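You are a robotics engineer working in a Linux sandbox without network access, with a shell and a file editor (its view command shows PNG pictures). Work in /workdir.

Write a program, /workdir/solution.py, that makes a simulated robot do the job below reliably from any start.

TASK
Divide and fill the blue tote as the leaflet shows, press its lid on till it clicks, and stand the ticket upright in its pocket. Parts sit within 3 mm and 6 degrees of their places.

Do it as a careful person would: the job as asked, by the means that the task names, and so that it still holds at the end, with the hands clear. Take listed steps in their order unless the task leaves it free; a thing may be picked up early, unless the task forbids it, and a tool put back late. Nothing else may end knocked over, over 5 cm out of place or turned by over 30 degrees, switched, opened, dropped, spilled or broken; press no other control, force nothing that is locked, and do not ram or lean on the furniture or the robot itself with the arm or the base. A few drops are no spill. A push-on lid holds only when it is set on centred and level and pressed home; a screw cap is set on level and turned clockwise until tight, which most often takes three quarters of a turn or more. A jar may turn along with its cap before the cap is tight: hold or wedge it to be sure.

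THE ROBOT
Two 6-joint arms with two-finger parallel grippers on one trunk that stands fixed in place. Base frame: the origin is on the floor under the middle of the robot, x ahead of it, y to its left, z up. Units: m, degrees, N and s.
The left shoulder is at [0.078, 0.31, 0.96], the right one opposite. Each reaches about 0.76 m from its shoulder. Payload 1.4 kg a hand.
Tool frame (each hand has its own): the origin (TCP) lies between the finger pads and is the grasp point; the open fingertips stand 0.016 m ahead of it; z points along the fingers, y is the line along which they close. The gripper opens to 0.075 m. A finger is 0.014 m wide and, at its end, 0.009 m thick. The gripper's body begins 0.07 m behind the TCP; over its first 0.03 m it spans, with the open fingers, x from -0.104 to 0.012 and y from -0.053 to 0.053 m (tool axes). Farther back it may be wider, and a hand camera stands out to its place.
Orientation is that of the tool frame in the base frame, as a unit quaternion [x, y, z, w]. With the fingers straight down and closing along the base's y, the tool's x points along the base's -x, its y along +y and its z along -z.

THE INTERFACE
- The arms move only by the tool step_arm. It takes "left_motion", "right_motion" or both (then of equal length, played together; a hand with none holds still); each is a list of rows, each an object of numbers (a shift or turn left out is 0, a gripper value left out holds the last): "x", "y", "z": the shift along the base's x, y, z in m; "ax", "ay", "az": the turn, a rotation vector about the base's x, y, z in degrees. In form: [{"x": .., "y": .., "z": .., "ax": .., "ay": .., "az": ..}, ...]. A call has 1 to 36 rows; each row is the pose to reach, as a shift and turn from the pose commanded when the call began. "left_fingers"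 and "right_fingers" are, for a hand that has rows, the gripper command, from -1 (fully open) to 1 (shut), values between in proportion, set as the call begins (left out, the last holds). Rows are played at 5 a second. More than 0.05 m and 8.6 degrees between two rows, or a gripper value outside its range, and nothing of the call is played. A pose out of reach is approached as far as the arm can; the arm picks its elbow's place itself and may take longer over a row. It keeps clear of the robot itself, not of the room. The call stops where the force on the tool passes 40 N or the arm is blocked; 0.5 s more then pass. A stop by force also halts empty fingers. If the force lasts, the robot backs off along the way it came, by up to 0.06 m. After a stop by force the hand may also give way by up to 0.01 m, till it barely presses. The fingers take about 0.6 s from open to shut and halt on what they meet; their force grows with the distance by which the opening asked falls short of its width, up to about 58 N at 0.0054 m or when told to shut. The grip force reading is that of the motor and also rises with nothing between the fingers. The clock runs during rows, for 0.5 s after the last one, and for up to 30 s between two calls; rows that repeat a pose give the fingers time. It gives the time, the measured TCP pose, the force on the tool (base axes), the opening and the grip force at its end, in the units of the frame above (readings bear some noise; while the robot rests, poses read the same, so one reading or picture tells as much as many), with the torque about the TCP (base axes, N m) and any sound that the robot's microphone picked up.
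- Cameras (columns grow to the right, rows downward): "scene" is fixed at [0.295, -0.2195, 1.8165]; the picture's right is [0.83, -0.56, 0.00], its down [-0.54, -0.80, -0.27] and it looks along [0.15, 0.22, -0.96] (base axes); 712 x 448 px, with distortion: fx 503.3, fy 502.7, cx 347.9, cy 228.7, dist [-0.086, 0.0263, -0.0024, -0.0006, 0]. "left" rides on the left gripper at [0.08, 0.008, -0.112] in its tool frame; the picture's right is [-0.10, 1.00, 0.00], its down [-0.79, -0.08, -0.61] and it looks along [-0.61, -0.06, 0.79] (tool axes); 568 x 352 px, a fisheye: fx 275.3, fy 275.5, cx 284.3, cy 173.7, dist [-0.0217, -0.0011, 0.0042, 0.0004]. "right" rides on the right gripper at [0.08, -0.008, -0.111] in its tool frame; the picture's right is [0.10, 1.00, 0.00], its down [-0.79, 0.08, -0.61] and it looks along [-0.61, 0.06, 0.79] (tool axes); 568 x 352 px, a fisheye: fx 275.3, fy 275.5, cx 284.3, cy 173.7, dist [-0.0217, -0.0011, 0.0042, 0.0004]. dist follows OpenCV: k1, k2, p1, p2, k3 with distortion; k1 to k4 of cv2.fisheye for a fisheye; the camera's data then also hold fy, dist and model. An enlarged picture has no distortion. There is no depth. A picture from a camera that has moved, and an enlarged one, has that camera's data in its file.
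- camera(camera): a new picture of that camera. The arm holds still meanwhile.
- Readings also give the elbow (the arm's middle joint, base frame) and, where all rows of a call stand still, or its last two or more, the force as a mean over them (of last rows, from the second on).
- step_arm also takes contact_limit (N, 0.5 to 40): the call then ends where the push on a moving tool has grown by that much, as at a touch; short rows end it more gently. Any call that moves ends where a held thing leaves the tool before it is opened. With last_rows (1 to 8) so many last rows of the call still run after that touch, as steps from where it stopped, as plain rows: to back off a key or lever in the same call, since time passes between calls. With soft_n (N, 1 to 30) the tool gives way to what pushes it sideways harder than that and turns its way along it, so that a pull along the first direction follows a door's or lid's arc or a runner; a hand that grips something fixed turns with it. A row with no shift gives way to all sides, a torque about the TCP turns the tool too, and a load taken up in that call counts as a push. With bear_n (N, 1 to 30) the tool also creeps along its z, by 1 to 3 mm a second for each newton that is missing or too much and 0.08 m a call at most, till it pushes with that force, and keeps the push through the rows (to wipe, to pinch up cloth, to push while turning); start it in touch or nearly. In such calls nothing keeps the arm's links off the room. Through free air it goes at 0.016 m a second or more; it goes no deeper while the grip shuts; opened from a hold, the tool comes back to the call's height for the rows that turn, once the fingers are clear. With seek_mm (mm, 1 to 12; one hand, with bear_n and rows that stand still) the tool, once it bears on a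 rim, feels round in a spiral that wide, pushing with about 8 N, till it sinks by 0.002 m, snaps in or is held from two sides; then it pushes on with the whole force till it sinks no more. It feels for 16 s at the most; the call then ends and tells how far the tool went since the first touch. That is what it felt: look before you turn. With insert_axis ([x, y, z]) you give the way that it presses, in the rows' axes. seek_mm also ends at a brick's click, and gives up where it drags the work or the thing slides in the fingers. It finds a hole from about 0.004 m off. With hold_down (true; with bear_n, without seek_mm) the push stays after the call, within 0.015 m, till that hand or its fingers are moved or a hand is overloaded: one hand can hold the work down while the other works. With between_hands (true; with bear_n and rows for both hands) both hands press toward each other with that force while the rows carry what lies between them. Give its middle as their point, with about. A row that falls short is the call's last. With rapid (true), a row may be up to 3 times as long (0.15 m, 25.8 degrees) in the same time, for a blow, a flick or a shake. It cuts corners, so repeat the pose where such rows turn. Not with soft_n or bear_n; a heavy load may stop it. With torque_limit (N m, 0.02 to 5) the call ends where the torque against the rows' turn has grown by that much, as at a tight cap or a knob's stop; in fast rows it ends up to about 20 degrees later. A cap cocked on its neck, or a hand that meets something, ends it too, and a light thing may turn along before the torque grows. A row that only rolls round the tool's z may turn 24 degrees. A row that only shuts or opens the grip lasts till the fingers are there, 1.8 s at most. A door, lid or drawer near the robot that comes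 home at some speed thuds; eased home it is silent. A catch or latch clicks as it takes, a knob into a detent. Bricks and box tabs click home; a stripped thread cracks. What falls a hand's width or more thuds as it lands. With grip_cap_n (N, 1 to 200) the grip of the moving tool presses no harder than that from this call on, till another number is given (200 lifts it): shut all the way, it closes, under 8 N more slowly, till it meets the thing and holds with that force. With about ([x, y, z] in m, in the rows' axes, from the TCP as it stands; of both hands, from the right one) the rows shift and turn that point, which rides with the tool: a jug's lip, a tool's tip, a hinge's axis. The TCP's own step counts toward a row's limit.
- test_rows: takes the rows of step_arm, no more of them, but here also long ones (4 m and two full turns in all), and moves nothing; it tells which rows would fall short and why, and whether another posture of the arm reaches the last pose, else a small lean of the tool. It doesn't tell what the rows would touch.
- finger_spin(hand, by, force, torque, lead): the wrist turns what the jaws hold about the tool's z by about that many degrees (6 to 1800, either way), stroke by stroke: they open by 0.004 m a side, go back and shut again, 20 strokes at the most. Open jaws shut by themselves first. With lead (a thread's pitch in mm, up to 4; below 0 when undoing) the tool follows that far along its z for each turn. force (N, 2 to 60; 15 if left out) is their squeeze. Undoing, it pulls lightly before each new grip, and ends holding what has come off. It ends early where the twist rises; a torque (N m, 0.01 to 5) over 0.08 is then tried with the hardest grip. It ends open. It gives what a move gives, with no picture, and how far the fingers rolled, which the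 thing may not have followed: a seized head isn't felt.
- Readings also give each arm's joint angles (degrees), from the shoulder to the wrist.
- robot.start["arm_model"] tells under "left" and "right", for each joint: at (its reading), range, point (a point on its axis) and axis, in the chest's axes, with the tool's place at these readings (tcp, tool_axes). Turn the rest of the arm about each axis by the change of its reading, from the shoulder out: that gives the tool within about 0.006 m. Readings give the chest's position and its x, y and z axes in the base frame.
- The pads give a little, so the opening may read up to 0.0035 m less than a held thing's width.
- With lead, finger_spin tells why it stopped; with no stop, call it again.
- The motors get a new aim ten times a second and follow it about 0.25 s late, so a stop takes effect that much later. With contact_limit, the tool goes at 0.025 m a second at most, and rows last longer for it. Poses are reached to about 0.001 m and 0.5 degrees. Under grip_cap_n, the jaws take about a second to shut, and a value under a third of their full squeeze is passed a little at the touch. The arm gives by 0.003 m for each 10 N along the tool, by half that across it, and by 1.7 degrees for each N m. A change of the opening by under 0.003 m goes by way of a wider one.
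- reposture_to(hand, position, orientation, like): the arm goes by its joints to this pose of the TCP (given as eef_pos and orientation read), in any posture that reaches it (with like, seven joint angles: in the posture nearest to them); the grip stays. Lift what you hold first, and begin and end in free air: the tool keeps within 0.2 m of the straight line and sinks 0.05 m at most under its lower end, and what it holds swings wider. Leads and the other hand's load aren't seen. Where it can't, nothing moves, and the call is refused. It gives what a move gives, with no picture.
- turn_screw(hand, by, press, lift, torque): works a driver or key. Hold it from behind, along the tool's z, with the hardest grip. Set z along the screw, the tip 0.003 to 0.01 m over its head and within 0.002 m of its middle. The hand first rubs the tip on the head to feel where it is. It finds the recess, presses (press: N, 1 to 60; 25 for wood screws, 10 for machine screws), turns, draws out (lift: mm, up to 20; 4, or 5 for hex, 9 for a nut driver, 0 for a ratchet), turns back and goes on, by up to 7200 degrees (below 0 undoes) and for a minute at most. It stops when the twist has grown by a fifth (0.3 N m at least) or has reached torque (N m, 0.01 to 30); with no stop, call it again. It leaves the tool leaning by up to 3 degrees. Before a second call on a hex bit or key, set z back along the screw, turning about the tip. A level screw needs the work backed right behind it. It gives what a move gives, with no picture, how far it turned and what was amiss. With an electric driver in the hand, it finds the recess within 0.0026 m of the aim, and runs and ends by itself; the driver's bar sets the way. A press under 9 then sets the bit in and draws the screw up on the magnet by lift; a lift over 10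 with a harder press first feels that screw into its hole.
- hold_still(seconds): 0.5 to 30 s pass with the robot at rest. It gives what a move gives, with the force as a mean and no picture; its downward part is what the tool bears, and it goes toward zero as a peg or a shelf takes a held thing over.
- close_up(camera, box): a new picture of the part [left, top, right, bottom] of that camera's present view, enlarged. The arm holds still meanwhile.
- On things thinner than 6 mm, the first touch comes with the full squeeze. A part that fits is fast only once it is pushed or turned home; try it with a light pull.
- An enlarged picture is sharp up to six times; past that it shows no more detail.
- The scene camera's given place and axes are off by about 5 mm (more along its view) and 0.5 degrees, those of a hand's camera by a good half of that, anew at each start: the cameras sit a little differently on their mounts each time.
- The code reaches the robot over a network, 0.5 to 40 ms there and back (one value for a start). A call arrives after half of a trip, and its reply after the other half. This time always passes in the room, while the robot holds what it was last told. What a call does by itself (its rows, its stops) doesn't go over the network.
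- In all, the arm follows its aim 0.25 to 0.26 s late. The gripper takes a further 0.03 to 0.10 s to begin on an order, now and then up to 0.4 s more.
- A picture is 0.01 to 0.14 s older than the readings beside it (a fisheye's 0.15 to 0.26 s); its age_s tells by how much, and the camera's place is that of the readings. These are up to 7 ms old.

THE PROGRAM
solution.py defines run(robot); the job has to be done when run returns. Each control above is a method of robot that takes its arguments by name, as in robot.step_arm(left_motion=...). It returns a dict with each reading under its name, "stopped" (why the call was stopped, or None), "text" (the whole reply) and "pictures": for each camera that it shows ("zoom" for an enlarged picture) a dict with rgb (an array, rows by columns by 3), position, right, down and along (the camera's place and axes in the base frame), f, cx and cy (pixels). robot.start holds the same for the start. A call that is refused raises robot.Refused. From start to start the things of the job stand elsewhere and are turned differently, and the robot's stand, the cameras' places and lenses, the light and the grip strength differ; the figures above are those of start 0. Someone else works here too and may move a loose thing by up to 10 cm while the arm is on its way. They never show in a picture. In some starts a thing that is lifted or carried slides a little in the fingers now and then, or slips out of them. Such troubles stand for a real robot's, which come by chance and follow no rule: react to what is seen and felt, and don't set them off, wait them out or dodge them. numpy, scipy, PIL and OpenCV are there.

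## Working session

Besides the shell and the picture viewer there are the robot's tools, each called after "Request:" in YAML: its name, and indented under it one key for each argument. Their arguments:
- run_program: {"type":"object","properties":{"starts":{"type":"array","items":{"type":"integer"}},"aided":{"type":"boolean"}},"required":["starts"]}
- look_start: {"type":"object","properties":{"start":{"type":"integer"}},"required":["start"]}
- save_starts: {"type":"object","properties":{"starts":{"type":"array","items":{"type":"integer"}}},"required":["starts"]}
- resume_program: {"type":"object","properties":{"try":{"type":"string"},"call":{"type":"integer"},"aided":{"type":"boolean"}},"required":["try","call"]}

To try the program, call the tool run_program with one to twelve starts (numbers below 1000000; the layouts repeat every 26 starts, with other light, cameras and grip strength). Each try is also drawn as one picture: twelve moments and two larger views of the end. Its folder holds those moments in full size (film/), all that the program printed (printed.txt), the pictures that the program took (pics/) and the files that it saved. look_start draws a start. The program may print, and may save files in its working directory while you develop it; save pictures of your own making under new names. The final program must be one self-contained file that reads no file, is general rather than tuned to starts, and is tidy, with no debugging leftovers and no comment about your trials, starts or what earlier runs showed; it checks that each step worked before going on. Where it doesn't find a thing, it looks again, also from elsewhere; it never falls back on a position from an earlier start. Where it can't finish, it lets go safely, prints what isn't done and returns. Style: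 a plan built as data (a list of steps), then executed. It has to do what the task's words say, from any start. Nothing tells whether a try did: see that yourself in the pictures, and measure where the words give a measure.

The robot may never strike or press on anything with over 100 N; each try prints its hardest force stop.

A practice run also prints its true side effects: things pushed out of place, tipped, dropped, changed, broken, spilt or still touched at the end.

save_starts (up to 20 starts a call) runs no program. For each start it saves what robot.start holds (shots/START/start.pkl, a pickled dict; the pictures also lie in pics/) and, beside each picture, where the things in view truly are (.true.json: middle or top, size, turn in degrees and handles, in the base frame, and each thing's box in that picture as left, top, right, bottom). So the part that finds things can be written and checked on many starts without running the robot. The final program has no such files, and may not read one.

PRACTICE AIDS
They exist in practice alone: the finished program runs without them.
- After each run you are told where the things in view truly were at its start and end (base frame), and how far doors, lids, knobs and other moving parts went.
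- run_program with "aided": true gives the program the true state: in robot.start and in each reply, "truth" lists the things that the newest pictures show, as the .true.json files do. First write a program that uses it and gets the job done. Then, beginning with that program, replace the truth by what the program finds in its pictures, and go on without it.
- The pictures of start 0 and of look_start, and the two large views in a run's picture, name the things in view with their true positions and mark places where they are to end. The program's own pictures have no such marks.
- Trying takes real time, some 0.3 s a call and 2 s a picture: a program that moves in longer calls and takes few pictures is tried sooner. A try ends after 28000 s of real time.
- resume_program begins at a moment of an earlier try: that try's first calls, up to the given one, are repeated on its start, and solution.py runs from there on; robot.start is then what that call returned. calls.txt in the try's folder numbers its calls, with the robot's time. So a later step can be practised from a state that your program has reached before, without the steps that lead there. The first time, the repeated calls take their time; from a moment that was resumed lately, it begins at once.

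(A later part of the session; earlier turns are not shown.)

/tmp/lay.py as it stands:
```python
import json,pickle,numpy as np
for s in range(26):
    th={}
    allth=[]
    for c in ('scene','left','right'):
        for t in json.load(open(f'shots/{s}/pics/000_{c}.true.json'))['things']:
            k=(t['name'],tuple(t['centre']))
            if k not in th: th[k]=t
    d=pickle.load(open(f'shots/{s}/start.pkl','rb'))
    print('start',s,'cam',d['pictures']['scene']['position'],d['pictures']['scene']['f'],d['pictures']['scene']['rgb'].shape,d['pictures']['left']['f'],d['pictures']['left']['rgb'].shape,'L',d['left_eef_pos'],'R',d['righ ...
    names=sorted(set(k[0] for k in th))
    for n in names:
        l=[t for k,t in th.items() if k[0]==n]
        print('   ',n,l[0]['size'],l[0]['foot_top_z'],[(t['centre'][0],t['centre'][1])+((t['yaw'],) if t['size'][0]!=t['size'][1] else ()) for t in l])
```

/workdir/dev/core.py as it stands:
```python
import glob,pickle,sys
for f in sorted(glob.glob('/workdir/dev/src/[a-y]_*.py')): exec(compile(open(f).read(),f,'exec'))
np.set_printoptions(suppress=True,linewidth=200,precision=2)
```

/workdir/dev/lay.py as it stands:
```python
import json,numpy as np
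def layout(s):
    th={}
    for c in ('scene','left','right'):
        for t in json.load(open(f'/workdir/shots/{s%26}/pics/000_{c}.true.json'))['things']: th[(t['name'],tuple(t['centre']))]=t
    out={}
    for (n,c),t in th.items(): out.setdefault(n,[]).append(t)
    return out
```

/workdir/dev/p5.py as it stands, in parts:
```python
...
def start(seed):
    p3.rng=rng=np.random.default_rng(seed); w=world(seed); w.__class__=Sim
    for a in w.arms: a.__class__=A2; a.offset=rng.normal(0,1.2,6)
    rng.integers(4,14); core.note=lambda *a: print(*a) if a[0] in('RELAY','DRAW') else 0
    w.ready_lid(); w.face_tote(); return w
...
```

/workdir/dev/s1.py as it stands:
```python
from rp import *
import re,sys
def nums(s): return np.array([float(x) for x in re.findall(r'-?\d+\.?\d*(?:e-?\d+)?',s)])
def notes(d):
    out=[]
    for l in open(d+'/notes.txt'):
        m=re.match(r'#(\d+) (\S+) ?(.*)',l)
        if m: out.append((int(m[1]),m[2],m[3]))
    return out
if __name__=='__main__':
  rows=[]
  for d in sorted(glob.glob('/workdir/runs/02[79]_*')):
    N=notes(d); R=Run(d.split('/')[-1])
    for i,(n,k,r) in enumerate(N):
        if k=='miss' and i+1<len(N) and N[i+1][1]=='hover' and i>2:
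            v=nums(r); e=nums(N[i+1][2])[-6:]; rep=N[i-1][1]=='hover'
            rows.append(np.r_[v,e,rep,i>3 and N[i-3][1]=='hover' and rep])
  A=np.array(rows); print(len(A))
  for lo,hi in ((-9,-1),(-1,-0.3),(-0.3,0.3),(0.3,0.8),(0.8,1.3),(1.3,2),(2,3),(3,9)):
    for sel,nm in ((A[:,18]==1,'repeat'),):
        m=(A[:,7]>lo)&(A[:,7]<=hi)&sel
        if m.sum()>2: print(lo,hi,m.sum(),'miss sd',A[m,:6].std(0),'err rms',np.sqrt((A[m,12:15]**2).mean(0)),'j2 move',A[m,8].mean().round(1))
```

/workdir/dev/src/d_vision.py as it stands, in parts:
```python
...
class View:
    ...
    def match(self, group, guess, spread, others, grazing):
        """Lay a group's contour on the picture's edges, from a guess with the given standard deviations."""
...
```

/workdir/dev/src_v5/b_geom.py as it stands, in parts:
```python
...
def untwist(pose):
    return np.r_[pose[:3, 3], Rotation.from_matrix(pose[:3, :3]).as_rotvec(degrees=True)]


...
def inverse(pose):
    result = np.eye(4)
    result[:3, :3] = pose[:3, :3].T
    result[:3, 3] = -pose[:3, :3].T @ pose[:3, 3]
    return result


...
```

View /workdir/start0/pics/000_scene.png

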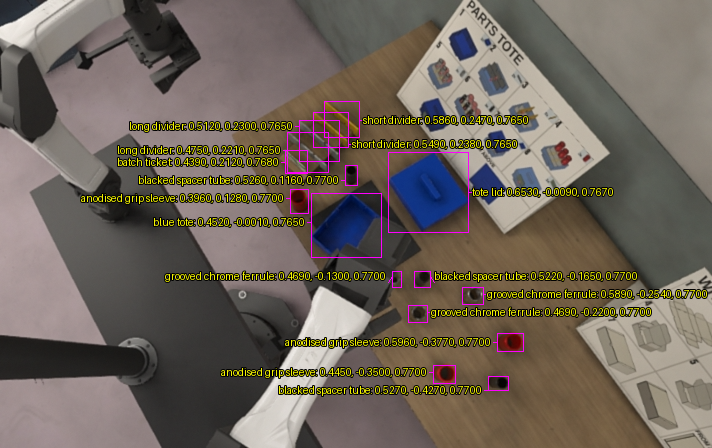

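```bash
cd /workdir; ls runs | tail -30; ls runs/032_start106 | head; cat dev/dv.py; cat dev/cases.py; du -sh runs
```

```text
027_start48
028_start36
029_start52
029_start55
029_start61
029_start62
029_start74
029_start75
030_start29
030_start52
030_start55
030_start61
030_start62
030_start74
031_start1
031_start11
031_start13
031_start2
031_start4
031_start5
031_start6
031_start8
032_start105
032_start106
032_start108
032_start109
032_start111
032_start117
032_start123
032_start128
calls.txt
film
film.png
log.pkl
notes.txt
pics
printed.txt
solution.py
from core import *
from mont import mont
from lay import layout
MOUNT={'left':twist([79.9,7.7,-111.5,-28.43,-31.34,91.76]),'right':twist([80.2,-7.9,-111.5,-30.58,-27.72,81.10])}
def q6(r,h): q=r[h+'_joint angles']; return np.array([q[0],q[1],q[3],q[4],q[5],q[6]])
class FakeArm:
    def __init__(s,r,h): s.sign=1 if h=='left' else -1; s.q=q6(r,h); s.width=r[h+'_width']*1e3; s.mount=MOUNT[h]; s.offset=np.zeros(6)
    def eye_at(s,q): return forward(s.sign,q+s.offset)@s.mount
    @property
    def pose(s): return forward(s.sign,s.q+s.offset)
def oldviews(run):
    log=pickle.load(open(f'/workdir/runs/{run}/log.pkl','rb')); V={}
    for i,(n,k,r) in enumerate(log):
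        if 'left_eef_pos' in r: last=r
        if n=='close_up' and k['camera']!='scene':
            a=FakeArm(last,k['camera']); V[i]=View(r['pictures']['zoom'],a,[a]); V[i].raw=r['pictures']['zoom']['rgb']; V[i].truth=r.get('truth')
    names=sorted(int(f.split('/')[-1][:3]) for f in glob.glob(f'/workdir/runs/{run}/pics/*zoom.png'))
    return dict(zip(names,V.values()))
def overlay(v,items,k=1,mask=True,others=()):
    im=np.ascontiguousarray(getattr(v,'raw',v.rgb).astype(np.uint8)[...,::-1])
    if mask: im[cv2.morphologyEx(v.free,cv2.MORPH_GRADIENT,np.ones((2,2),np.uint8))>0]=(255,0,255)
    im=cv2.resize(im,None,fx=k,fy=k,interpolation=cv2.INTER_CUBIC)
    for j,(g,T) in enumerate(items):
        for u in v.contour(g,T,others)[0]: cv2.circle(im,tuple(np.round(((u+.5)*k-.5)*8).astype(int)),6,[(0,255,0),(0,255,255),(0,0,255)][j%3],-1,cv2.LINE_AA,3)
    return im
def one(s): return [(s,np.eye(4))]
def tpose(t):
    T=standing(t['centre'][0]*1e3,t['centre'][1]*1e3,t['foot_top_z'][0]*1e3,t['yaw'])
    return T@shift(y=5.5) if t['name']=='blue tote' else T
def show(T): return np.r_[T[:3,3],untwist(turn('z',-bearing(T[:,0]))@T)[3:5],bearing(T[:,0])]
def ortho(v,T,axis,val,ra,rb,s=8,gamma=0.7,grid=5):
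    import v0
    return v0.ortho(dict(rgb=v.raw,f=v.focal,cx=v.centre[0],cy=v.centre[1]),(lambda M:(M.__setitem__((slice(0,3),3),M[:3,3]/1e3),M)[1])(inverse(v.eye)@T),axis,val,ra,rb,s,gamma,grid)
class RecArm:
    def __init__(s,side,mount): s.side=side; s.sign=1 if side=='left' else -1; s.mount=s.nominal_mount=mount; s.offset=np.zeros(6)
    def eye_at(s,q): return forward(s.sign,q+s.offset)@s.mount
    @property
    def pose(s): return forward(s.sign,s.q+s.offset)
def recviews(run):
    log=pickle.load(open(f'/workdir/runs/{run}/log.pkl','rb')); A={}; V=[]
    for r in log:
        a=A.setdefault(r['side'],RecArm(r['side'],r['mount'])); a.q=r['q']; a.width=r['width']; p=dict(r['pic']); p['rgb']=cv2.imdecode(p['rgb'],1)
        v=View(p,a,[a]); v.raw=p['rgb']; v.tag=r['tag']; v.rec=r; V.append(v)
    return A,V
from s1 import *
def cases():
    out=[]
    for d in sorted(glob.glob('/workdir/runs/031_*')):
        R=None
        for n,k,r in notes(d):
            if k=='CASE':
                R=R or Run(d.split('/')[-1]); ns=[int(x) for x in nums(r)]; out.append((R,r.split('[')[0].strip(),ns))
    return out
if __name__=='__main__':
    C=cases(); ims=[]; L=[]
    for i,(R,name,ns) in enumerate(C):
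        im=cv2.imread(R.files[ns[-1] if len(ns)<3 else ns[1]]); h,w=im.shape[:2]; ims.append(cv2.resize(im[:int(h*.8)],None,fx=300/w,fy=300/w,interpolation=cv2.INTER_AREA)[:230]); L.append('%d %s'%(i,name))
    mont(ims,7,labels=L)
2.7G	runs
```

```bash
cd /workdir/dev; python3 - <<'E'
import pickle,glob
d=pickle.load(open(sorted(glob.glob('/workdir/shots/*/start.pkl'))[0],'rb'))
for j in d['arm_model']['left']['joints'] if 'joints' in d['arm_model']['left'] else d['arm_model']['left']: print(j)
E
grep -h "out of reach\|commanded pose now" -r /workdir/runs/03*/printed.txt | cut -c1-260 | head -20; cat s1.py s2.py
```

```text
Trouble while trying to press the lid on till it clicks: the lid is out of reach
Trouble while trying to press the lid on till it clicks: the lid is out of reach
Trouble while trying to press the lid on till it clicks: the lid is out of reach
Trouble while trying to press the lid on till it clicks: the lid is out of reach
Trouble while trying to press the lid on till it clicks: the lid is out of reach
Trouble while trying to press the lid on till it clicks: the lid is out of reach
Trouble while trying to press the lid on till it clicks: the lid is out of reach
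Trouble while trying to stand a chrome ferrule in its cell: the chrome ferrule is out of reach
Trouble while trying to stand a chrome ferrule in its cell: the chrome ferrule is out of reach
Trouble while trying to stand a chrome ferrule in its cell: the chrome ferrule is out of reach
Trouble while trying to stand a chrome ferrule in its cell: the chrome ferrule is out of reach
Trouble while trying to stand a chrome ferrule in its cell: the chrome ferrule is out of reach
Trouble while trying to stand a chrome ferrule in its cell: the chrome ferrule is out of reach
Trouble while trying to stand a chrome ferrule in its cell: the chrome ferrule is out of reach
Trouble while trying to slot in a short divider: the short divider is out of reach
Trouble while trying to slot in a short divider: the short divider is out of reach
Trouble while trying to slot in a short divider: the short divider is out of reach
Trouble while trying to slot in a short divider: the short divider is out of reach
Trouble while trying to slot in a short divider: the short divider is out of reach
Trouble while trying to slot in a short divider: the short divider is out of reach
from rp import *
import re,sys
def nums(s): return np.array([float(x) for x in re.findall(r'-?\d+\.?\d*(?:e-?\d+)?',s)])
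def notes(d):
    out=[]
    for l in open(d+'/notes.txt'):
        m=re.match(r'#(\d+) (\S+) ?(.*)',l)
        if m: out.append((int(m[1]),m[2],m[3]))
    return out
if __name__=='__main__':
  rows=[]
  for d in sorted(glob.glob('/workdir/runs/02[79]_*')):
    N=notes(d); R=Run(d.split('/')[-1])
    for i,(n,k,r) in enumerate(N):
        if k=='miss' and i+1<len(N) and N[i+1][1]=='hover' and i>2:
            v=nums(r); e=nums(N[i+1][2])[-6:]; rep=N[i-1][1]=='hover'
            rows.append(np.r_[v,e,rep,i>3 and N[i-3][1]=='hover' and rep])
  A=np.array(rows); print(len(A))
  for lo,hi in ((-9,-1),(-1,-0.3),(-0.3,0.3),(0.3,0.8),(0.8,1.3),(1.3,2),(2,3),(3,9)):
    for sel,nm in ((A[:,18]==1,'repeat'),):
        m=(A[:,7]>lo)&(A[:,7]<=hi)&sel
        if m.sum()>2: print(lo,hi,m.sum(),'miss sd',A[m,:6].std(0),'err rms',np.sqrt((A[m,12:15]**2).mean(0)),'j2 move',A[m,8].mean().round(1))
from s1 import *
rows=[]
for d in sorted(sum([glob.glob('/workdir/runs/%s*'%a) for a in sys.argv[1:]],[])):
    N=notes(d); R=Run(d.split('/')[-1]); side=''
    for i,(n,k,r) in enumerate(N):
        if k=='TAKE': side=r
        if k=='PLACED' and r.split()[0] in ('red','chrome','black'):
            f=R.at(n)[-1]; tr=f['view']['truth']
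            if not tr: continue
            nm=f['name']; v=nums(r); low=nums([x for x in N[:i] if x[1]=='lower'][-1][2])[1:7]
            tt=[t for t in tr if t['name']=='blue tote']; 
            if not tt: continue
            T=tpose(tt[0]); P=[place(inverse(T),np.array(t['centre'])*1e3)[:2] for t in tr if t['name']==NM[nm]]
            if not P: continue
            p=min(P,key=lambda p:np.linalg.norm(p-v[:2]))
            G=inverse(R.at(n)[-2]['guess'])@f['guess'] if 0 else None
            tote=R.at(n)[-2]['pose']; g=inverse(tote)@f['guess']
            true=place(inverse(g),np.r_[p,4])[:2]
            rows.append(np.r_[low[:3],v[3:5],true]); print(d[-2:],n,side,'| lower',low[:3],'seen',v[3:5],'true',np.round(true,1),'tote',np.round(p-g[:2,3],1),'%.2f %d'%(f['score'],f['points']))
A=np.array(rows); print(A.mean(0),A.std(0)); print('seen-true',(A[:,3:5]-A[:,5:7]).mean(0),(A[:,3:5]-A[:,5:7]).std(0),'lower-true',(A[:,:2]-A[:,5:7]).mean(0),(A[:,:2]-A[:,5:7]).std(0))Traceback (most recent call last):
  File "<stdin>", line 3, in <module>
KeyError: 'arm_model'
```

```bash
cd /workdir/dev; python3 - <<'E'
from rp import *
import re
for d in sorted(glob.glob('/workdir/runs/03[0-2]_*')):
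    try: fits,c=pickle.load(open(d+'/log.pkl','rb'))
    except Exception as e: continue
    for n,r in c:
        if 'out of reach' in r['text'] or 'commanded pose now' in r['text']:
            ls=[l for l in r['text'].split('\n') if not re.match(r'(time|left_|right_|chest|truth|left joints|right joints)',l)]
            side='left' if 'left' in ' '.join(ls) else 'right'
            print(d[-12:],n,np.round(np.delete(r[side+'_joint angles'],2)),' '.join(ls)[:230])
E
```

```text
/031_start13 42 [ 62.  25. 117.  38.  89. -72.] left hand out of reach, approached as far as the arm can: row 9 (row 9: the arm would meet the robot's body; short by 0.006 m and 5.0 degrees)
/031_start13 43 [ 62.  25. 117.  38.  89. -72.] left hand out of reach, approached as far as the arm can: row 1 (row 1: the arm would meet the robot's body; short by 0.006 m and 0.0 degrees)
032_start106 240 [ 15.  59.  35.  76.  61. -84.] right hand out of reach, approached as far as the arm can: row 7 (row 7: joint 4 at its end (1 is at the shoulder); short by 0.026 m and 7.0 degrees)
032_start106 242 [ 16.  56.  37.  78.  61. -83.] right hand out of reach, approached as far as the arm can: row 1 (row 1: joint 4 at its end (1 is at the shoulder); short by 0.02 m and 0.0 degrees)
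032_start106 244 [ 15.  53.  39.  78.  61. -83.] right hand out of reach, approached as far as the arm can: row 3 (row 3: joint 4 at its end (1 is at the shoulder); short by 0.028 m and 6.0 degrees)
032_start106 246 [ 20.  51.  43.  80.  66. -80.] right hand out of reach, approached as far as the arm can: row 2 (row 2: joint 4 at its end (1 is at the shoulder); short by 0.028 m and 6.0 degrees)
032_start106 248 [ 22.  50.  44.  80.  68. -78.] right hand out of reach, approached as far as the arm can: row 3 (row 3: joint 4 at its end (1 is at the shoulder); short by 0.018 m and 4.0 degrees)
032_start106 250 [ 28.  49.  46.  80.  73. -75.] right hand out of reach, approached as far as the arm can: row 2 (row 2: joint 4 at its end (1 is at the shoulder); short by 0.025 m and 7.0 degrees)
032_start106 252 [ 28.  48.  46.  81.  73. -75.] right hand out of reach, approached as far as the arm can: row 3 (row 3: joint 4 at its end (1 is at the shoulder); short by 0.022 m and 6.0 degrees)
032_start106 254 [ 36.  48.  49.  82.  81. -70.] right hand out of reach, approached as far as the arm can: row 2 (row 2: joint 4 at its end (1 is at the shoulder); short by 0.012 m and 3.0 degrees)
032_start106 257 [ 36.  47.  50.  82.  81. -70.] right hand out of reach, approached as far as the arm can: row 3 (row 3: joint 4 at its end (1 is at the shoulder); short by 0.021 m and 6.0 degrees)
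032_start106 259 [ 36.  46.  50.  82.  81. -70.] right hand out of reach, approached as far as the arm can: row 3 (row 3: joint 4 at its end (1 is at the shoulder); short by 0.021 m and 6.0 degrees)
032_start106 261 [ 42.  46.  52.  83.  88. -66.] right hand out of reach, approached as far as the arm can: row 2 (row 2: joint 4 at its end (1 is at the shoulder); short by 0.009 m and 3.0 degrees)
032_start106 263 [ 49.  46.  52.  83.  97. -63.] right hand out of reach, approached as far as the arm can: row 2 (row 2: joint 4 at its end (1 is at the shoulder); short by 0.011 m and 3.0 degrees)
032_start106 265 [ 53.  47.  52.  84. 102. -62.] right hand out of reach, approached as far as the arm can: row 2 (row 2: joint 4 at its end (1 is at the shoulder); short by 0.023 m and 7.0 degrees)
032_start106 267 [ 60.  50.  51.  85. 110. -60.] right hand out of reach, approached as far as the arm can: row 2 (row 2: joint 4 at its end (1 is at the shoulder); short by 0.012 m and 3.0 degrees)
032_start106 277 [ 76.  66.  50.  76. 132. -54.] right hand out of reach, approached as far as the arm can: row 1 (row 1: the arm would meet the robot's body; short by 0.009 m and 0.0 degrees)
032_start106 289 [ 76.  67.  47.  78. 131. -55.] right hand out of reach, approached as far as the arm can: row 1 (row 1: the arm would meet the robot's body; short by 0.006 m and 0.0 degrees)
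032_start106 309 [ 76.  68.  45.  80. 131. -54.] right hand out of reach, approached as far as the arm can: row 1 (row 1: the arm would meet the robot's body; short by 0.006 m and 0.0 degrees)
032_start106 310 [ 76.  68.  45.  80. 131. -54.] right hand out of reach, approached as far as the arm can: row 1 (row 1: the arm would meet the robot's body; short by 0.033 m and 1.0 degrees)
032_start106 311 [ 76.  68.  45.  80. 131. -54.] right hand out of reach, approached as far as the arm can: row 1 (row 1: the arm would meet the robot's body; short by 0.039 m and 1.0 degrees)
032_start106 312 [ 76.  68.  45.  80. 131. -54.] right hand out of reach, approached as far as the arm can: row 1 (row 1: the arm would meet the robot's body; short by 0.045 m and 1.0 degrees)
032_start106 347 [ 76.  66.  49.  77. 130. -54.] right hand out of reach, approached as far as the arm can: row 1 (row 1: the arm would meet the robot's body; short by 0.004 m and 0.0 degrees)
032_start106 349 [ 76.  67.  48.  77. 132. -54.] right hand out of reach, approached as far as the arm can: row 1 (row 1: the arm would meet the robot's body; short by 0.016 m and 0.0 degrees)
032_start106 350 [ 76.  67.  48.  77. 132. -54.] right hand out of reach, approached as far as the arm can: row 1 (row 1: the arm would meet the robot's body; short by 0.039 m and 2.0 degrees)
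032_start106 351 [ 76.  67.  48.  77. 132. -54.] right hand out of reach, approached as far as the arm can: row 1 (row 1: the arm would meet the robot's body; short by 0.043 m and 2.0 degrees)
032_start106 352 [ 76.  67.  48.  77. 132. -54.] right hand out of reach, approached as far as the arm can: row 1 (row 1: the arm would meet the robot's body; short by 0.044 m and 2.0 degrees)
032_start106 353 [ 76.  67.  48.  77. 132. -54.] right hand out of reach, approached as far as the arm can: row 1 (row 1: the arm would meet the robot's body; short by 0.044 m and 2.0 degrees)
032_start106 354 [ 76.  67.  48.  77. 132. -54.] right hand out of reach, approached as far as the arm can: row 1 (row 1: the arm would meet the robot's body; short by 0.048 m and 2.0 degrees)
032_start106 368 [ 76.  65.  51.  75. 132. -54.] right hand out of reach, approached as far as the arm can: row 1 (row 1: the arm would meet the robot's body; short by 0.005 m and 0.0 degrees)
032_start106 369 [ 76.  65.  51.  75. 132. -54.] right hand out of reach, approached as far as the arm can: row 1 (row 1: the arm would meet the robot's body; short by 0.03 m and 2.0 degrees)
032_start106 370 [ 76.  65.  51.  75. 132. -54.] right hand out of reach, approached as far as the arm can: row 1 (row 1: the arm would meet the robot's body; short by 0.042 m and 2.0 degrees)
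032_start106 371 [ 76.  65.  51.  75. 132. -54.] right hand out of reach, approached as far as the arm can: row 1 (row 1: the arm would meet the robot's body; short by 0.041 m and 2.0 degrees)
032_start106 372 [ 76.  65.  51.  75. 132. -54.] right hand out of reach, approached as far as the arm can: row 1 (row 1: the arm would meet the robot's body; short by 0.043 m and 2.0 degrees)
032_start106 373 [ 76.  65.  51.  75. 132. -54.] right hand out of reach, approached as far as the arm can: row 1 (row 1: the arm would meet the robot's body; short by 0.042 m and 2.0 degrees)
032_start106 374 [ 76.  65.  51.  75. 132. -54.] right hand out of reach, approached as far as the arm can: row 1 (row 1: the arm would meet the robot's body; short by 0.043 m and 2.0 degrees)
032_start106 393 [ 76.  64.  52.  74. 132. -54.] right hand out of reach, approached as far as the arm can: row 1 (row 1: the arm would meet the robot's body; short by 0.014 m and 0.0 degrees)
032_start106 394 [ 76.  64.  52.  74. 132. -54.] right hand out of reach, approached as far as the arm can: row 1 (row 1: the arm would meet the robot's body; short by 0.037 m and 1.0 degrees)
032_start106 395 [ 76.  64.  52.  74. 132. -54.] right hand out of reach, approached as far as the arm can: row 1 (row 1: the arm would meet the robot's body; short by 0.04 m and 1.0 degrees)
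032_start106 396 [ 76.  64.  52.  74. 132. -54.] right hand out of reach, approached as far as the arm can: row 1 (row 1: the arm would meet the robot's body; short by 0.039 m and 1.0 degrees)
032_start106 397 [ 76.  64.  52.  74. 132. -54.] right hand out of reach, approached as far as the arm can: row 1 (row 1: the arm would meet the robot's body; short by 0.039 m and 1.0 degrees)
032_start106 398 [ 76.  64.  52.  74. 132. -54.] right hand out of reach, approached as far as the arm can: row 1 (row 1: the arm would meet the robot's body; short by 0.041 m and 2.0 degrees)
032_start106 411 [ 76.  65.  52.  74. 131. -54.] right hand out of reach, approached as far as the arm can: row 1 (row 1: the arm would meet the robot's body; short by 0.012 m and 0.0 degrees)
032_start106 412 [ 76.  65.  52.  74. 131. -54.] right hand out of reach, approached as far as the arm can: row 1 (row 1: the arm would meet the robot's body; short by 0.036 m and 2.0 degrees)
032_start106 413 [ 76.  65.  52.  74. 131. -54.] right hand out of reach, approached as far as the arm can: row 1 (row 1: the arm would meet the robot's body; short by 0.04 m and 2.0 degrees)
032_start106 414 [ 76.  65.  52.  74. 131. -54.] right hand out of reach, approached as far as the arm can: row 1 (row 1: the arm would meet the robot's body; short by 0.039 m and 2.0 degrees)
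032_start106 415 [ 76.  65.  52.  74. 131. -54.] right hand out of reach, approached as far as the arm can: row 1 (row 1: the arm would meet the robot's body; short by 0.039 m and 2.0 degrees)
032_start106 416 [ 76.  65.  52.  74. 131. -54.] right hand out of reach, approached as far as the arm can: row 1 (row 1: the arm would meet the robot's body; short by 0.04 m and 2.0 degrees)
032_start106 417 [ 76.  65.  52.  74. 131. -54.] right hand out of reach, approached as far as the arm can: row 2 (row 2: the arm would meet the robot's body; short by 0.007 m and 1.0 degrees)
032_start106 433 [ 76.  65.  52.  74. 131. -54.] right hand out of reach, approached as far as the arm can: row 1 (row 1: the arm would meet the robot's body; short by 0.013 m and 0.0 degrees)
032_start106 434 [ 76.  65.  52.  74. 131. -54.] right hand out of reach, approached as far as the arm can: row 1 (row 1: the arm would meet the robot's body; short by 0.034 m and 1.0 degrees)
032_start106 435 [ 76.  65.  52.  74. 131. -54.] right hand out of reach, approached as far as the arm can: row 1 (row 1: the arm would meet the robot's body; short by 0.036 m and 1.0 degrees)
032_start106 436 [ 76.  65.  52.  74. 131. -54.] right hand out of reach, approached as far as the arm can: row 1 (row 1: the arm would meet the robot's body; short by 0.037 m and 1.0 degrees)
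032_start106 437 [ 76.  65.  52.  74. 131. -54.] right hand out of reach, approached as far as the arm can: row 1 (row 1: the arm would meet the robot's body; short by 0.039 m and 1.0 degrees)
032_start106 438 [ 76.  65.  52.  74. 131. -54.] right hand out of reach, approached as far as the arm can: row 1 (row 1: the arm would meet the robot's body; short by 0.042 m and 1.0 degrees)
032_start106 449 [ 76.  63.  55.  72. 131. -54.] right hand out of reach, approached as far as the arm can: row 1 (row 1: the arm would meet the robot's body; short by 0.012 m and 0.0 degrees)
032_start106 450 [ 76.  63.  55.  72. 131. -54.] right hand out of reach, approached as far as the arm can: row 1 (row 1: the arm would meet the robot's body; short by 0.033 m and 1.0 degrees)
032_start106 451 [ 76.  63.  55.  72. 131. -54.] right hand out of reach, approached as far as the arm can: row 1 (row 1: the arm would meet the robot's body; short by 0.037 m and 1.0 degrees)
032_start106 452 [ 76.  63.  55.  72. 131. -54.] right hand out of reach, approached as far as the arm can: row 1 (row 1: the arm would meet the robot's body; short by 0.041 m and 1.0 degrees)
032_start106 453 [ 76.  63.  55.  72. 131. -54.] right hand out of reach, approached as far as the arm can: row 1 (row 1: the arm would meet the robot's body; short by 0.039 m and 1.0 degrees)
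032_start106 454 [ 76.  63.  55.  72. 131. -54.] right hand out of reach, approached as far as the arm can: row 1 (row 1: the arm would meet the robot's body; short by 0.04 m and 1.0 degrees)
032_start106 467 [ 76.  65.  51.  75. 131. -55.] right hand out of reach, approached as far as the arm can: row 1 (row 1: the arm would meet the robot's body; short by 0.008 m and 0.0 degrees)
032_start106 468 [ 76.  65.  50.  75. 131. -55.] right hand out of reach, approached as far as the arm can: row 1 (row 1: the arm would meet the robot's body; short by 0.035 m and 2.0 degrees)
032_start106 469 [ 76.  65.  50.  75. 131. -55.] right hand out of reach, approached as far as the arm can: row 1 (row 1: the arm would meet the robot's body; short by 0.036 m and 2.0 degrees)
032_start106 470 [ 76.  65.  50.  75. 131. -55.] right hand out of reach, approached as far as the arm can: row 1 (row 1: the arm would meet the robot's body; short by 0.039 m and 2.0 degrees)
032_start106 471 [ 76.  65.  50.  75. 131. -55.] right hand out of reach, approached as far as the arm can: row 1 (row 1: the arm would meet the robot's body; short by 0.037 m and 2.0 degrees)
032_start106 472 [ 76.  65.  50.  75. 131. -55.] right hand out of reach, approached as far as the arm can: row 1 (row 1: the arm would meet the robot's body; short by 0.038 m and 2.0 degrees)
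032_start106 473 [ 76.  65.  50.  75. 131. -55.] right hand out of reach, approached as far as the arm can: row 2 (row 2: the arm would meet the robot's body; short by 0.012 m and 1.0 degrees)
032_start106 491 [ 76.  65.  51.  75. 132. -54.] right hand out of reach, approached as far as the arm can: row 1 (row 1: the arm would meet the robot's body; short by 0.012 m and 0.0 degrees)
032_start106 492 [ 76.  65.  51.  75. 132. -54.] right hand out of reach, approached as far as the arm can: row 1 (row 1: the arm would meet the robot's body; short by 0.037 m and 2.0 degrees)
032_start106 493 [ 76.  65.  51.  75. 132. -54.] right hand out of reach, approached as far as the arm can: row 1 (row 1: the arm would meet the robot's body; short by 0.039 m and 2.0 degrees)
032_start106 494 [ 76.  65.  51.  75. 132. -54.] right hand out of reach, approached as far as the arm can: row 1 (row 1: the arm would meet the robot's body; short by 0.045 m and 2.0 degrees)
032_start106 495 [ 76.  65.  51.  75. 132. -54.] right hand out of reach, approached as far as the arm can: row 1 (row 1: the arm would meet the robot's body; short by 0.043 m and 2.0 degrees)
032_start106 496 [ 76.  65.  51.  75. 132. -54.] right hand out of reach, approached as far as the arm can: row 1 (row 1: the arm would meet the robot's body; short by 0.042 m and 2.0 degrees)
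032_start106 515 [ 76.  64.  52.  75. 130. -54.] right hand out of reach, approached as far as the arm can: row 1 (row 1: the arm would meet the robot's body; short by 0.01 m and 0.0 degrees)
032_start106 516 [ 76.  64.  52.  75. 130. -54.] right hand out of reach, approached as far as the arm can: row 1 (row 1: the arm would meet the robot's body; short by 0.023 m and 1.0 degrees)
032_start106 517 [ 76.  64.  52.  75. 130. -54.] right hand out of reach, approached as far as the arm can: row 1 (row 1: the arm would meet the robot's body; short by 0.037 m and 1.0 degrees)
032_start106 518 [ 76.  64.  52.  75. 130. -54.] right hand out of reach, approached as far as the arm can: row 1 (row 1: the arm would meet the robot's body; short by 0.038 m and 1.0 degrees)
< truncated lines 79-118 >
...683 [ 76.  64.  52.  75. 130. -54.] right hand out of reach, approached as far as the arm can: row 1 (row 1: the arm would meet the robot's body; short by 0.028 m and 0.0 degrees)
032_start106 684 [ 76.  64.  52.  75. 130. -54.] right hand out of reach, approached as far as the arm can: row 1 (row 1: the arm would meet the robot's body; short by 0.025 m and 0.0 degrees)
032_start106 685 [ 76.  64.  52.  75. 130. -54.] right hand out of reach, approached as far as the arm can: row 1 (row 1: the arm would meet the robot's body; short by 0.028 m and 0.0 degrees)
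032_start106 686 [ 76.  64.  52.  75. 130. -54.] right hand out of reach, approached as far as the arm can: row 1 (row 1: the arm would meet the robot's body; short by 0.031 m and 0.0 degrees)
032_start106 701 [ 76.  64.  52.  74. 131. -54.] right hand out of reach, approached as far as the arm can: row 1 (row 1: the arm would meet the robot's body; short by 0.003 m and 0.0 degrees)
032_start106 702 [ 76.  64.  52.  74. 131. -54.] right hand out of reach, approached as far as the arm can: row 1 (row 1: the arm would meet the robot's body; short by 0.022 m and 2.0 degrees)
032_start106 703 [ 76.  64.  52.  74. 131. -54.] right hand out of reach, approached as far as the arm can: row 1 (row 1: the arm would meet the robot's body; short by 0.027 m and 2.0 degrees)
032_start106 704 [ 76.  64.  52.  74. 131. -54.] right hand out of reach, approached as far as the arm can: row 1 (row 1: the arm would meet the robot's body; short by 0.026 m and 2.0 degrees)
032_start106 705 [ 76.  64.  52.  74. 131. -54.] right hand out of reach, approached as far as the arm can: row 1 (row 1: the arm would meet the robot's body; short by 0.027 m and 2.0 degrees)
032_start106 725 [ 76.  65.  50.  76. 131. -54.] right hand out of reach, approached as far as the arm can: row 1 (row 1: the arm would meet the robot's body; short by 0.006 m and 0.0 degrees)
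032_start106 726 [ 76.  65.  50.  76. 131. -54.] right hand out of reach, approached as far as the arm can: row 1 (row 1: the arm would meet the robot's body; short by 0.024 m and 2.0 degrees)
032_start106 727 [ 76.  65.  50.  76. 131. -54.] right hand out of reach, approached as far as the arm can: row 1 (row 1: the arm would meet the robot's body; short by 0.028 m and 2.0 degrees)
032_start106 728 [ 76.  65.  50.  76. 131. -54.] right hand out of reach, approached as far as the arm can: row 1 (row 1: the arm would meet the robot's body; short by 0.028 m and 2.0 degrees)
032_start106 729 [ 76.  65.  50.  76. 131. -54.] right hand out of reach, approached as far as the arm can: row 1 (row 1: the arm would meet the robot's body; short by 0.028 m and 2.0 degrees)
032_start106 753 [ 76.  66.  48.  78. 130. -54.] right hand out of reach, approached as far as the arm can: row 1 (row 1: the arm would meet the robot's body; short by 0.009 m and 0.0 degrees)
032_start106 754 [ 76.  66.  48.  78. 130. -54.] right hand out of reach, approached as far as the arm can: row 1 (row 1: the arm would meet the robot's body; short by 0.029 m and 1.0 degrees)
032_start106 755 [ 76.  66.  48.  78. 130. -54.] right hand out of reach, approached as far as the arm can: row 1 (row 1: the arm would meet the robot's body; short by 0.026 m and 1.0 degrees)
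032_start106 756 [ 76.  66.  48.  78. 130. -54.] right hand out of reach, approached as far as the arm can: row 1 (row 1: the arm would meet the robot's body; short by 0.029 m and 1.0 degrees)
032_start106 757 [ 76.  66.  48.  78. 130. -54.] right hand out of reach, approached as far as the arm can: row 1 (row 1: the arm would meet the robot's body; short by 0.029 m and 1.0 degrees)
032_start111 415 [  41.   25.   94.   67.   68. -117.] left hand out of reach, approached as far as the arm can: row 3 (row 3: joint 6 at its end (1 is at the shoulder); short by 0.005 m and 1.0 degrees)
032_start111 417 [  41.   25.   94.   67.   68. -117.] left hand out of reach, approached as far as the arm can: row 1 (row 1: joint 6 at its end (1 is at the shoulder); short by 0.008 m and 2.0 degrees)
032_start111 419 [  41.   25.   94.   67.   68. -117.] left hand out of reach, approached as far as the arm can: row 1 (row 1: joint 6 at its end (1 is at the shoulder); short by 0.006 m and 2.0 degrees)
032_start111 421 [  41.   25.   92.   68.   67. -118.] left hand out of reach, approached as far as the arm can: row 1 (row 1: joint 6 at its end (1 is at the shoulder); short by 0.006 m and 2.0 degrees)
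032_start111 423 [  41.   24.   88.   73.   66. -118.] left hand out of reach, approached as far as the arm can: row 3 (row 3: joint 6 at its end (1 is at the shoulder); short by 0.006 m and 1.0 degrees)
032_start111 425 [  41.   23.   88.   73.   66. -118.] left hand out of reach, approached as far as the arm can: row 1 (row 1: joint 6 at its end (1 is at the shoulder); short by 0.007 m and 1.0 degrees)
032_start111 427 [  41.   23.   88.   73.   66. -118.] left hand out of reach, approached as far as the arm can: row 1 (row 1: joint 6 at its end (1 is at the shoulder); short by 0.005 m and 1.0 degrees)
032_start111 430 [  41.   22.   89.   72.   66. -118.] left hand out of reach, approached as far as the arm can: row 1 (row 1: joint 6 at its end (1 is at the shoulder); short by 0.005 m and 1.0 degrees)
032_start111 432 [  41.   22.   89.   72.   66. -118.] left hand out of reach, approached as far as the arm can: row 1 (row 1: joint 6 at its end (1 is at the shoulder); short by 0.005 m and 1.0 degrees)
032_start111 434 [  40.   22.   89.   72.   66. -118.] left hand out of reach, approached as far as the arm can: row 1 (row 1: joint 6 at its end (1 is at the shoulder); short by 0.004 m and 1.0 degrees)
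032_start111 436 [  40.   22.   89.   72.   66. -118.] left hand out of reach, approached as far as the arm can: row 1 (row 1: joint 6 at its end (1 is at the shoulder); short by 0.005 m and 1.0 degrees)
032_start111 438 [  40.   22.   89.   72.   66. -118.] left hand out of reach, approached as far as the arm can: row 1 (row 1: joint 6 at its end (1 is at the shoulder); short by 0.005 m and 1.0 degrees)
032_start111 440 [  40.   22.   89.   72.   66. -118.] left hand out of reach, approached as far as the arm can: row 1 (row 1: joint 6 at its end (1 is at the shoulder); short by 0.005 m and 1.0 degrees)
032_start111 442 [  40.   22.   90.   72.   66. -118.] left hand out of reach, approached as far as the arm can: row 1 (row 1: joint 6 at its end (1 is at the shoulder); short by 0.005 m and 1.0 degrees)
032_start111 444 [  40.   22.   90.   72.   66. -118.] left hand out of reach, approached as far as the arm can: row 1 (row 1: joint 6 at its end (1 is at the shoulder); short by 0.004 m and 1.0 degrees)
032_start111 447 [  40.   21.   90.   72.   66. -118.] left hand out of reach, approached as far as the arm can: row 1 (row 1: joint 6 at its end (1 is at the shoulder); short by 0.005 m and 1.0 degrees)
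032_start111 449 [  40.   21.   90.   72.   66. -118.] left hand out of reach, approached as far as the arm can: row 1 (row 1: joint 6 at its end (1 is at the shoulder); short by 0.004 m and 1.0 degrees)
032_start111 451 [  40.   21.   90.   72.   66. -118.] left hand out of reach, approached as far as the arm can: row 1 (row 1: joint 6 at its end (1 is at the shoulder); short by 0.005 m and 1.0 degrees)
032_start111 453 [  40.   21.   90.   72.   66. -118.] left hand out of reach, approached as far as the arm can: row 1 (row 1: joint 6 at its end (1 is at the shoulder); short by 0.003 m and 1.0 degrees)
032_start111 455 [  40.   21.   90.   72.   66. -118.] left hand out of reach, approached as far as the arm can: row 1 (row 1: joint 6 at its end (1 is at the shoulder); short by 0.004 m and 1.0 degrees)
032_start111 457 [  40.   21.   90.   72.   66. -118.] left hand out of reach, approached as far as the arm can: row 1 (row 1: joint 6 at its end (1 is at the shoulder); short by 0.003 m and 1.0 degrees)
032_start111 459 [  40.   21.   90.   72.   66. -118.] left hand out of reach, approached as far as the arm can: row 1 (row 1: joint 6 at its end (1 is at the shoulder); short by 0.003 m and 1.0 degrees)
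032_start111 461 [  40.   21.   93.   69.   66. -118.] left hand out of reach, approached as far as the arm can: row 1 (row 1: joint 6 at its end (1 is at the shoulder); short by 0.02 m and 1.0 degrees)
032_start111 464 [  40.   21.   93.   69.   66. -118.] left hand out of reach, approached as far as the arm can: row 1 (row 1: joint 6 at its end (1 is at the shoulder); short by 0.007 m and 1.0 degrees)
032_start111 466 [  40.   23.   93.   68.   66. -118.] left hand out of reach, approached as far as the arm can: row 1 (row 1: joint 6 at its end (1 is at the shoulder); short by 0.011 m and 1.0 degrees)
032_start111 468 [  40.   22.   92.   70.   66. -118.] left hand out of reach, approached as far as the arm can: row 3 (row 3: joint 6 at its end (1 is at the shoulder); short by 0.008 m and 1.0 degrees)
032_start111 470 [  40.   22.   90.   71.   66. -118.] left hand out of reach, approached as far as the arm can: row 1 (row 1: joint 6 at its end (1 is at the shoulder); short by 0.007 m and 1.0 degrees)
032_start111 472 [  40.   22.   90.   72.   66. -118.] left hand out of reach, approached as far as the arm can: row 1 (row 1: joint 6 at its end (1 is at the shoulder); short by 0.005 m and 1.0 degrees)
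032_start111 474 [  40.   22.   90.   72.   66. -118.] left hand out of reach, approached as far as the arm can: row 1 (row 1: joint 6 at its end (1 is at the shoulder); short by 0.005 m and 1.0 degrees)
032_start111 476 [  40.   22.   90.   72.   66. -118.] left hand out of reach, approached as far as the arm can: row 1 (row 1: joint 6 at its end (1 is at the shoulder); short by 0.004 m and 1.0 degrees)
032_start111 478 [  40.   22.   89.   72.   66. -118.] left hand out of reach, approached as far as the arm can: row 1 (row 1: joint 6 at its end (1 is at the shoulder); short by 0.004 m and 1.0 degrees)
032_start111 481 [  41.   22.   89.   72.   66. -118.] left hand out of reach, approached as far as the arm can: row 1 (row 1: joint 6 at its end (1 is at the shoulder); short by 0.004 m and 1.0 degrees)
032_start111 483 [  41.   22.   89.   72.   66. -118.] left hand out of reach, approached as far as the arm can: row 2 (row 2: joint 6 at its end (1 is at the shoulder); short by 0.003 m and 1.0 degrees)
032_start111 485 [  41.   22.   89.   72.   66. -118.] left hand out of reach, approached as far as the arm can: row 1 (row 1: joint 6 at its end (1 is at the shoulder); short by 0.004 m and 1.0 degrees)
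032_start111 487 [  41.   22.   89.   72.   66. -118.] left hand out of reach, approached as far as the arm can: row 1 (row 1: joint 6 at its end (1 is at the shoulder); short by 0.003 m and 1.0 degrees)
032_start111 489 [  41.   22.   89.   72.   66. -118.] left hand out of reach, approached as far as the arm can: row 1 (row 1: joint 6 at its end (1 is at the shoulder); short by 0.003 m and 1.0 degrees)
032_start111 491 [  41.   22.   90.   72.   66. -118.] left hand out of reach, approached as far as the arm can: row 1 (row 1: joint 6 at its end (1 is at the shoulder); short by 0.004 m and 1.0 degrees)
032_start111 493 [  41.   22.   90.   72.   66. -118.] left hand out of reach, approached as far as the arm can: row 1 (row 1: joint 6 at its end (1 is at the shoulder); short by 0.004 m and 1.0 degrees)
032_start111 495 [  41.   22.   90.   72.   66. -118.] left hand out of reach, approached as far as the arm can: row 1 (row 1: joint 6 at its end (1 is at the shoulder); short by 0.004 m and 1.0 degrees)
032_start111 498 [  41.   22.   90.   72.   66. -118.] left hand out of reach, approached as far as the arm can: row 1 (row 1: joint 6 at its end (1 is at the shoulder); short by 0.004 m and 1.0 degrees)
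032_start111 500 [  41.   22.   90.   72.   66. -118.] left hand out of reach, approached as far as the arm can: row 1 (row 1: joint 6 at its end (1 is at the shoulder); short by 0.004 m and 1.0 degrees)
032_start111 502 [  41.   22.   90.   72.   66. -118.] left hand out of reach, approached as far as the arm can: row 1 (row 1: joint 6 at its end (1 is at the shoulder); short by 0.003 m and 1.0 degrees)
032_start111 504 [  41.   22.   90.   72.   66. -118.] left hand out of reach, approached as far as the arm can: row 1 (row 1: joint 6 at its end (1 is at the shoulder); short by 0.004 m and 1.0 degrees)
032_start111 506 [  41.   22.   90.   72.   66. -118.] left hand out of reach, approached as far as the arm can: row 1 (row 1: joint 6 at its end (1 is at the shoulder); short by 0.004 m and 1.0 degrees)
032_start111 508 [  41.   22.   89.   73.   66. -118.] left hand out of reach, approached as far as the arm can: row 1 (row 1: joint 6 at its end (1 is at the shoulder); short by 0.004 m and 1.0 degrees)
032_start111 510 [  41.   22.   89.   73.   66. -118.] left hand out of reach, approached as far as the arm can: row 1 (row 1: joint 6 at its end (1 is at the shoulder); short by 0.004 m and 1.0 degrees)
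032_start111 512 [  41.   22.   89.   72.   66. -118.] left hand out of reach, approached as far as the arm can: row 1 (row 1: joint 6 at its end (1 is at the shoulder); short by 0.004 m and 1.0 degrees)
032_start111 515 [  41.   22.   89.   72.   66. -118.] left hand out of reach, approached as far as the arm can: row 1 (row 1: joint 6 at its end (1 is at the shoulder); short by 0.005 m and 1.0 degrees)
032_start111 517 [  41.   22.   89.   72.   66. -118.] left hand out of reach, approached as far as the arm can: row 1 (row 1: joint 6 at its end (1 is at the shoulder); short by 0.004 m and 1.0 degrees)
032_start111 519 [  41.   22.   90.   72.   66. -118.] left hand out of reach, approached as far as the arm can: row 1 (row 1: joint 6 at its end (1 is at the shoulder); short by 0.004 m and 1.0 degrees)
032_start111 521 [  41.   22.   90.   72.   66. -118.] left hand out of reach, approached as far as the arm can: row 1 (row 1: joint 6 at its end (1 is at the shoulder); short by 0.004 m and 1.0 degrees)
032_start111 523 [  41.   22.   90.   72.   66. -118.] left hand out of reach, approached as far as the arm can: row 1 (row 1: joint 6 at its end (1 is at the shoulder); short by 0.004 m and 1.0 degrees)
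032_start111 525 [  41.   22.   90.   72.   66. -118.] left hand out of reach, approached as far as the arm can: row 1 (row 1: joint 6 at its end (1 is at the shoulder); short by 0.004 m and 1.0 degrees)
032_start111 527 [  40.   22.   90.   72.   66. -118.] left hand out of reach, approached as far as the arm can: row 1 (row 1: joint 6 at its end (1 is at the shoulder); short by 0.004 m and 1.0 degrees)
032_start111 529 [  40.   22.   90.   72.   66. -118.] left hand out of reach, approached as far as the arm can: row 1 (row 1: joint 6 at its end (1 is at the shoulder); short by 0.005 m and 1.0 degrees)
```

```bash
cd /workdir/dev; cat > s3.py <<'E'
from s1 import *
for d in sorted(sum([glob.glob('/workdir/runs/%s*'%a) for a in sys.argv[1:]],[])):
    try: N=notes(d); fits,c=pickle.load(open(d+'/log.pkl','rb'))
    except Exception: continue
    out=[]; k=0; prev=None
    for n,key,r in N:
        if key=='width': k+=1
        if key=='DROP': out.append('DROP %s@%d'%(r.split()[0],k))
    W=[n for n,key,r in N if key=='width']
    for f in fits:
        if len(f['group'])==1 and tuple(np.sort(f['spread'])) in ((1,1,1,2,2,2),(2,2,2,5,6,8)) and f['score']>0.5:
            e=untwist(inverse(f['guess'])@f['pose'])
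            if abs(e[2])>4.5 or np.abs(e[3:5]).max()>6: out.append('slide %s@%d %s'%(f['group'][0][0].split()[0],sum(w<f['view']['n'] for w in W),np.round(e[[0,2,3,4]]).astype(int)))
    print(d.split('/')[-1],k,out)
E
python3 s3.py 024 025 026 027 028 029 030 032 | cut -c1-250
```

```text
024_start14 0 []
024_start3 0 []
024_start7 0 []
025_start14 3 []
025_start3 3 []
026_start14 3 []
026_start3 3 []
027_start26 20 []
027_start29 7 ['DROP red@6']
027_start36 3 []
027_start48 3 []
028_start36 0 []
029_start52 9 ['DROP red@9']
029_start55 20 ['slide lid@19 [  0   1 -11   0]']
029_start61 13 ['DROP chrome@11']
029_start62 4 []
029_start74 20 []
029_start75 4 ['DROP short@4']
030_start29 18 ['DROP red@6', 'DROP red@8', 'slide lid@17 [ -1 -10   2   0]']
030_start52 15 []
030_start55 10 []
030_start61 17 []
030_start62 4 []
030_start74 4 []
032_start105 22 []
032_start106 11 ['DROP red@7', 'DROP red@8', 'DROP red@9', 'slide red@11 [ 2  5 -2 -1]']
032_start108 18 []
032_start109 17 []
032_start111 17 ['DROP chrome@11']
032_start117 13 []
032_start123 17 []
032_start128 10 []
```

```bash
cd /workdir/dev; cat > s4.py <<'E'
from s1 import *
for d in sorted(sum([glob.glob('/workdir/runs/%s*'%a) for a in sys.argv[1:]],[])):
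    try: N=notes(d); fits,c=pickle.load(open(d+'/log.pkl','rb'))
    except Exception: continue
    c=dict(c)
    for i,(n,key,r) in enumerate(N):
        if key=='DROP':
            w=[x for x in N[:i] if x[1]=='width'][-1]; t=[x for x in N[:i] if x[1] in('TAKE','RELAY')][-1]; dn=[x for x in N[:i] if x[1]=='down'][-1]
            side='left' if 'left' in t[2] else 'right'
            print(d.split('/')[-1],t[2][:40],'down',dn[2])
            print('    ',[(m,round(c[m]['time'],1),round(c[m][side+'_eef_pos'][2]*1e3),round(c[m][side+'_width']*1e3,1),round(c[m][side+'_grip_force']),(c[m]['stopped'] or '')[:12],c[m].get('heard') or '') for m in range(w[0],min(n,w[0]+6)) if m in c])
E
python3 s4.py 027 029 030 032 | cut -c1-330
```

```text
027_start29 red sleeve right 22 2.8 down [-0.5 -1.1 -0.5  0.  -0.1  0.1]
     [(133, 271.5, 804, 34.1, 51, '', ''), (134, 274.5, 886, 0.0, 39, 'stopped in r', '')]
029_start52 red sleeve left 22 3.3 down [-0.3  0.  -0.1 -0.1  0.   0.3]
     [(229, 447.0, 798, 34.0, 57, '', ''), (230, 450.0, 883, 0.0, 44, 'stopped in r', 'thud')]
029_start61 chrome ferrule left 22 4.0 down [-3.   0.5 -1.9  0.  -0.1 -0. ]
     [(302, 591.5, 804, 28.9, 50, '', ''), (303, 593.8, 876, 28.9, 50, '', ''), (304, 595.7, 917, 0.0, 38, 'stopped in r', '')]
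029_start75 short divider left 30 5.8 down [-6.8 -2.8 -6.6  0.3 -0.6 -0.5]
     [(112, 226.9, 803, 1.4, 55, '', ''), (113, 229.2, 884, 1.4, 54, '', ''), (114, 234.2, 862, 1.4, 54, '', ''), (116, 238.0, 853, 1.4, 53, '', '')]
030_start29 red sleeve right 22 2.9 down [-2.3 -0.   1.   0.1 -0.1  0. ]
     [(126, 281.5, 801, 34.9, 15, '', ''), (127, 284.1, 885, 15.8, 0, 'stopped in r', '')]
030_start29 red sleeve right 22 3.6 down [ 0.2  0.4  0.9 -0.   0.4 -0.1]
     [(161, 346.9, 804, 35.3, 14, '', ''), (162, 350.2, 887, 16.5, 0, 'stopped in r', '')]
032_start106 red sleeve left 28 3.7 down [-1.1 -0.4  0.5 -0.2  0.1 -0.1]
     [(174, 364.9, 800, 34.6, 14, '', ''), (175, 368.0, 886, 16.7, 0, 'stopped in r', '')]
032_start106 red sleeve right 22 3.7 down [-0.8  1.5  1.  -0.1 -0.   0.1]
     [(189, 398.3, 810, 35.4, 15, '', ''), (190, 401.5, 892, 17.7, 0, 'stopped in r', '')]
032_start106 red sleeve right 22 3.7 down [-3.5  0.1 -6.  -0.  -0.3 -0.1]
     [(199, 421.9, 818, 34.5, 15, '', ''), (200, 424.9, 896, 13.9, 0, 'stopped in r', '')]
032_start111 chrome ferrule left 46 6.4 down [-0.9  1.5  1.2 -0.3 -0.1  0.2]
     [(263, 504.0, 808, 29.6, 17, '', ''), (264, 507.1, 888, 11.5, 0, 'stopped in r', '')]
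```

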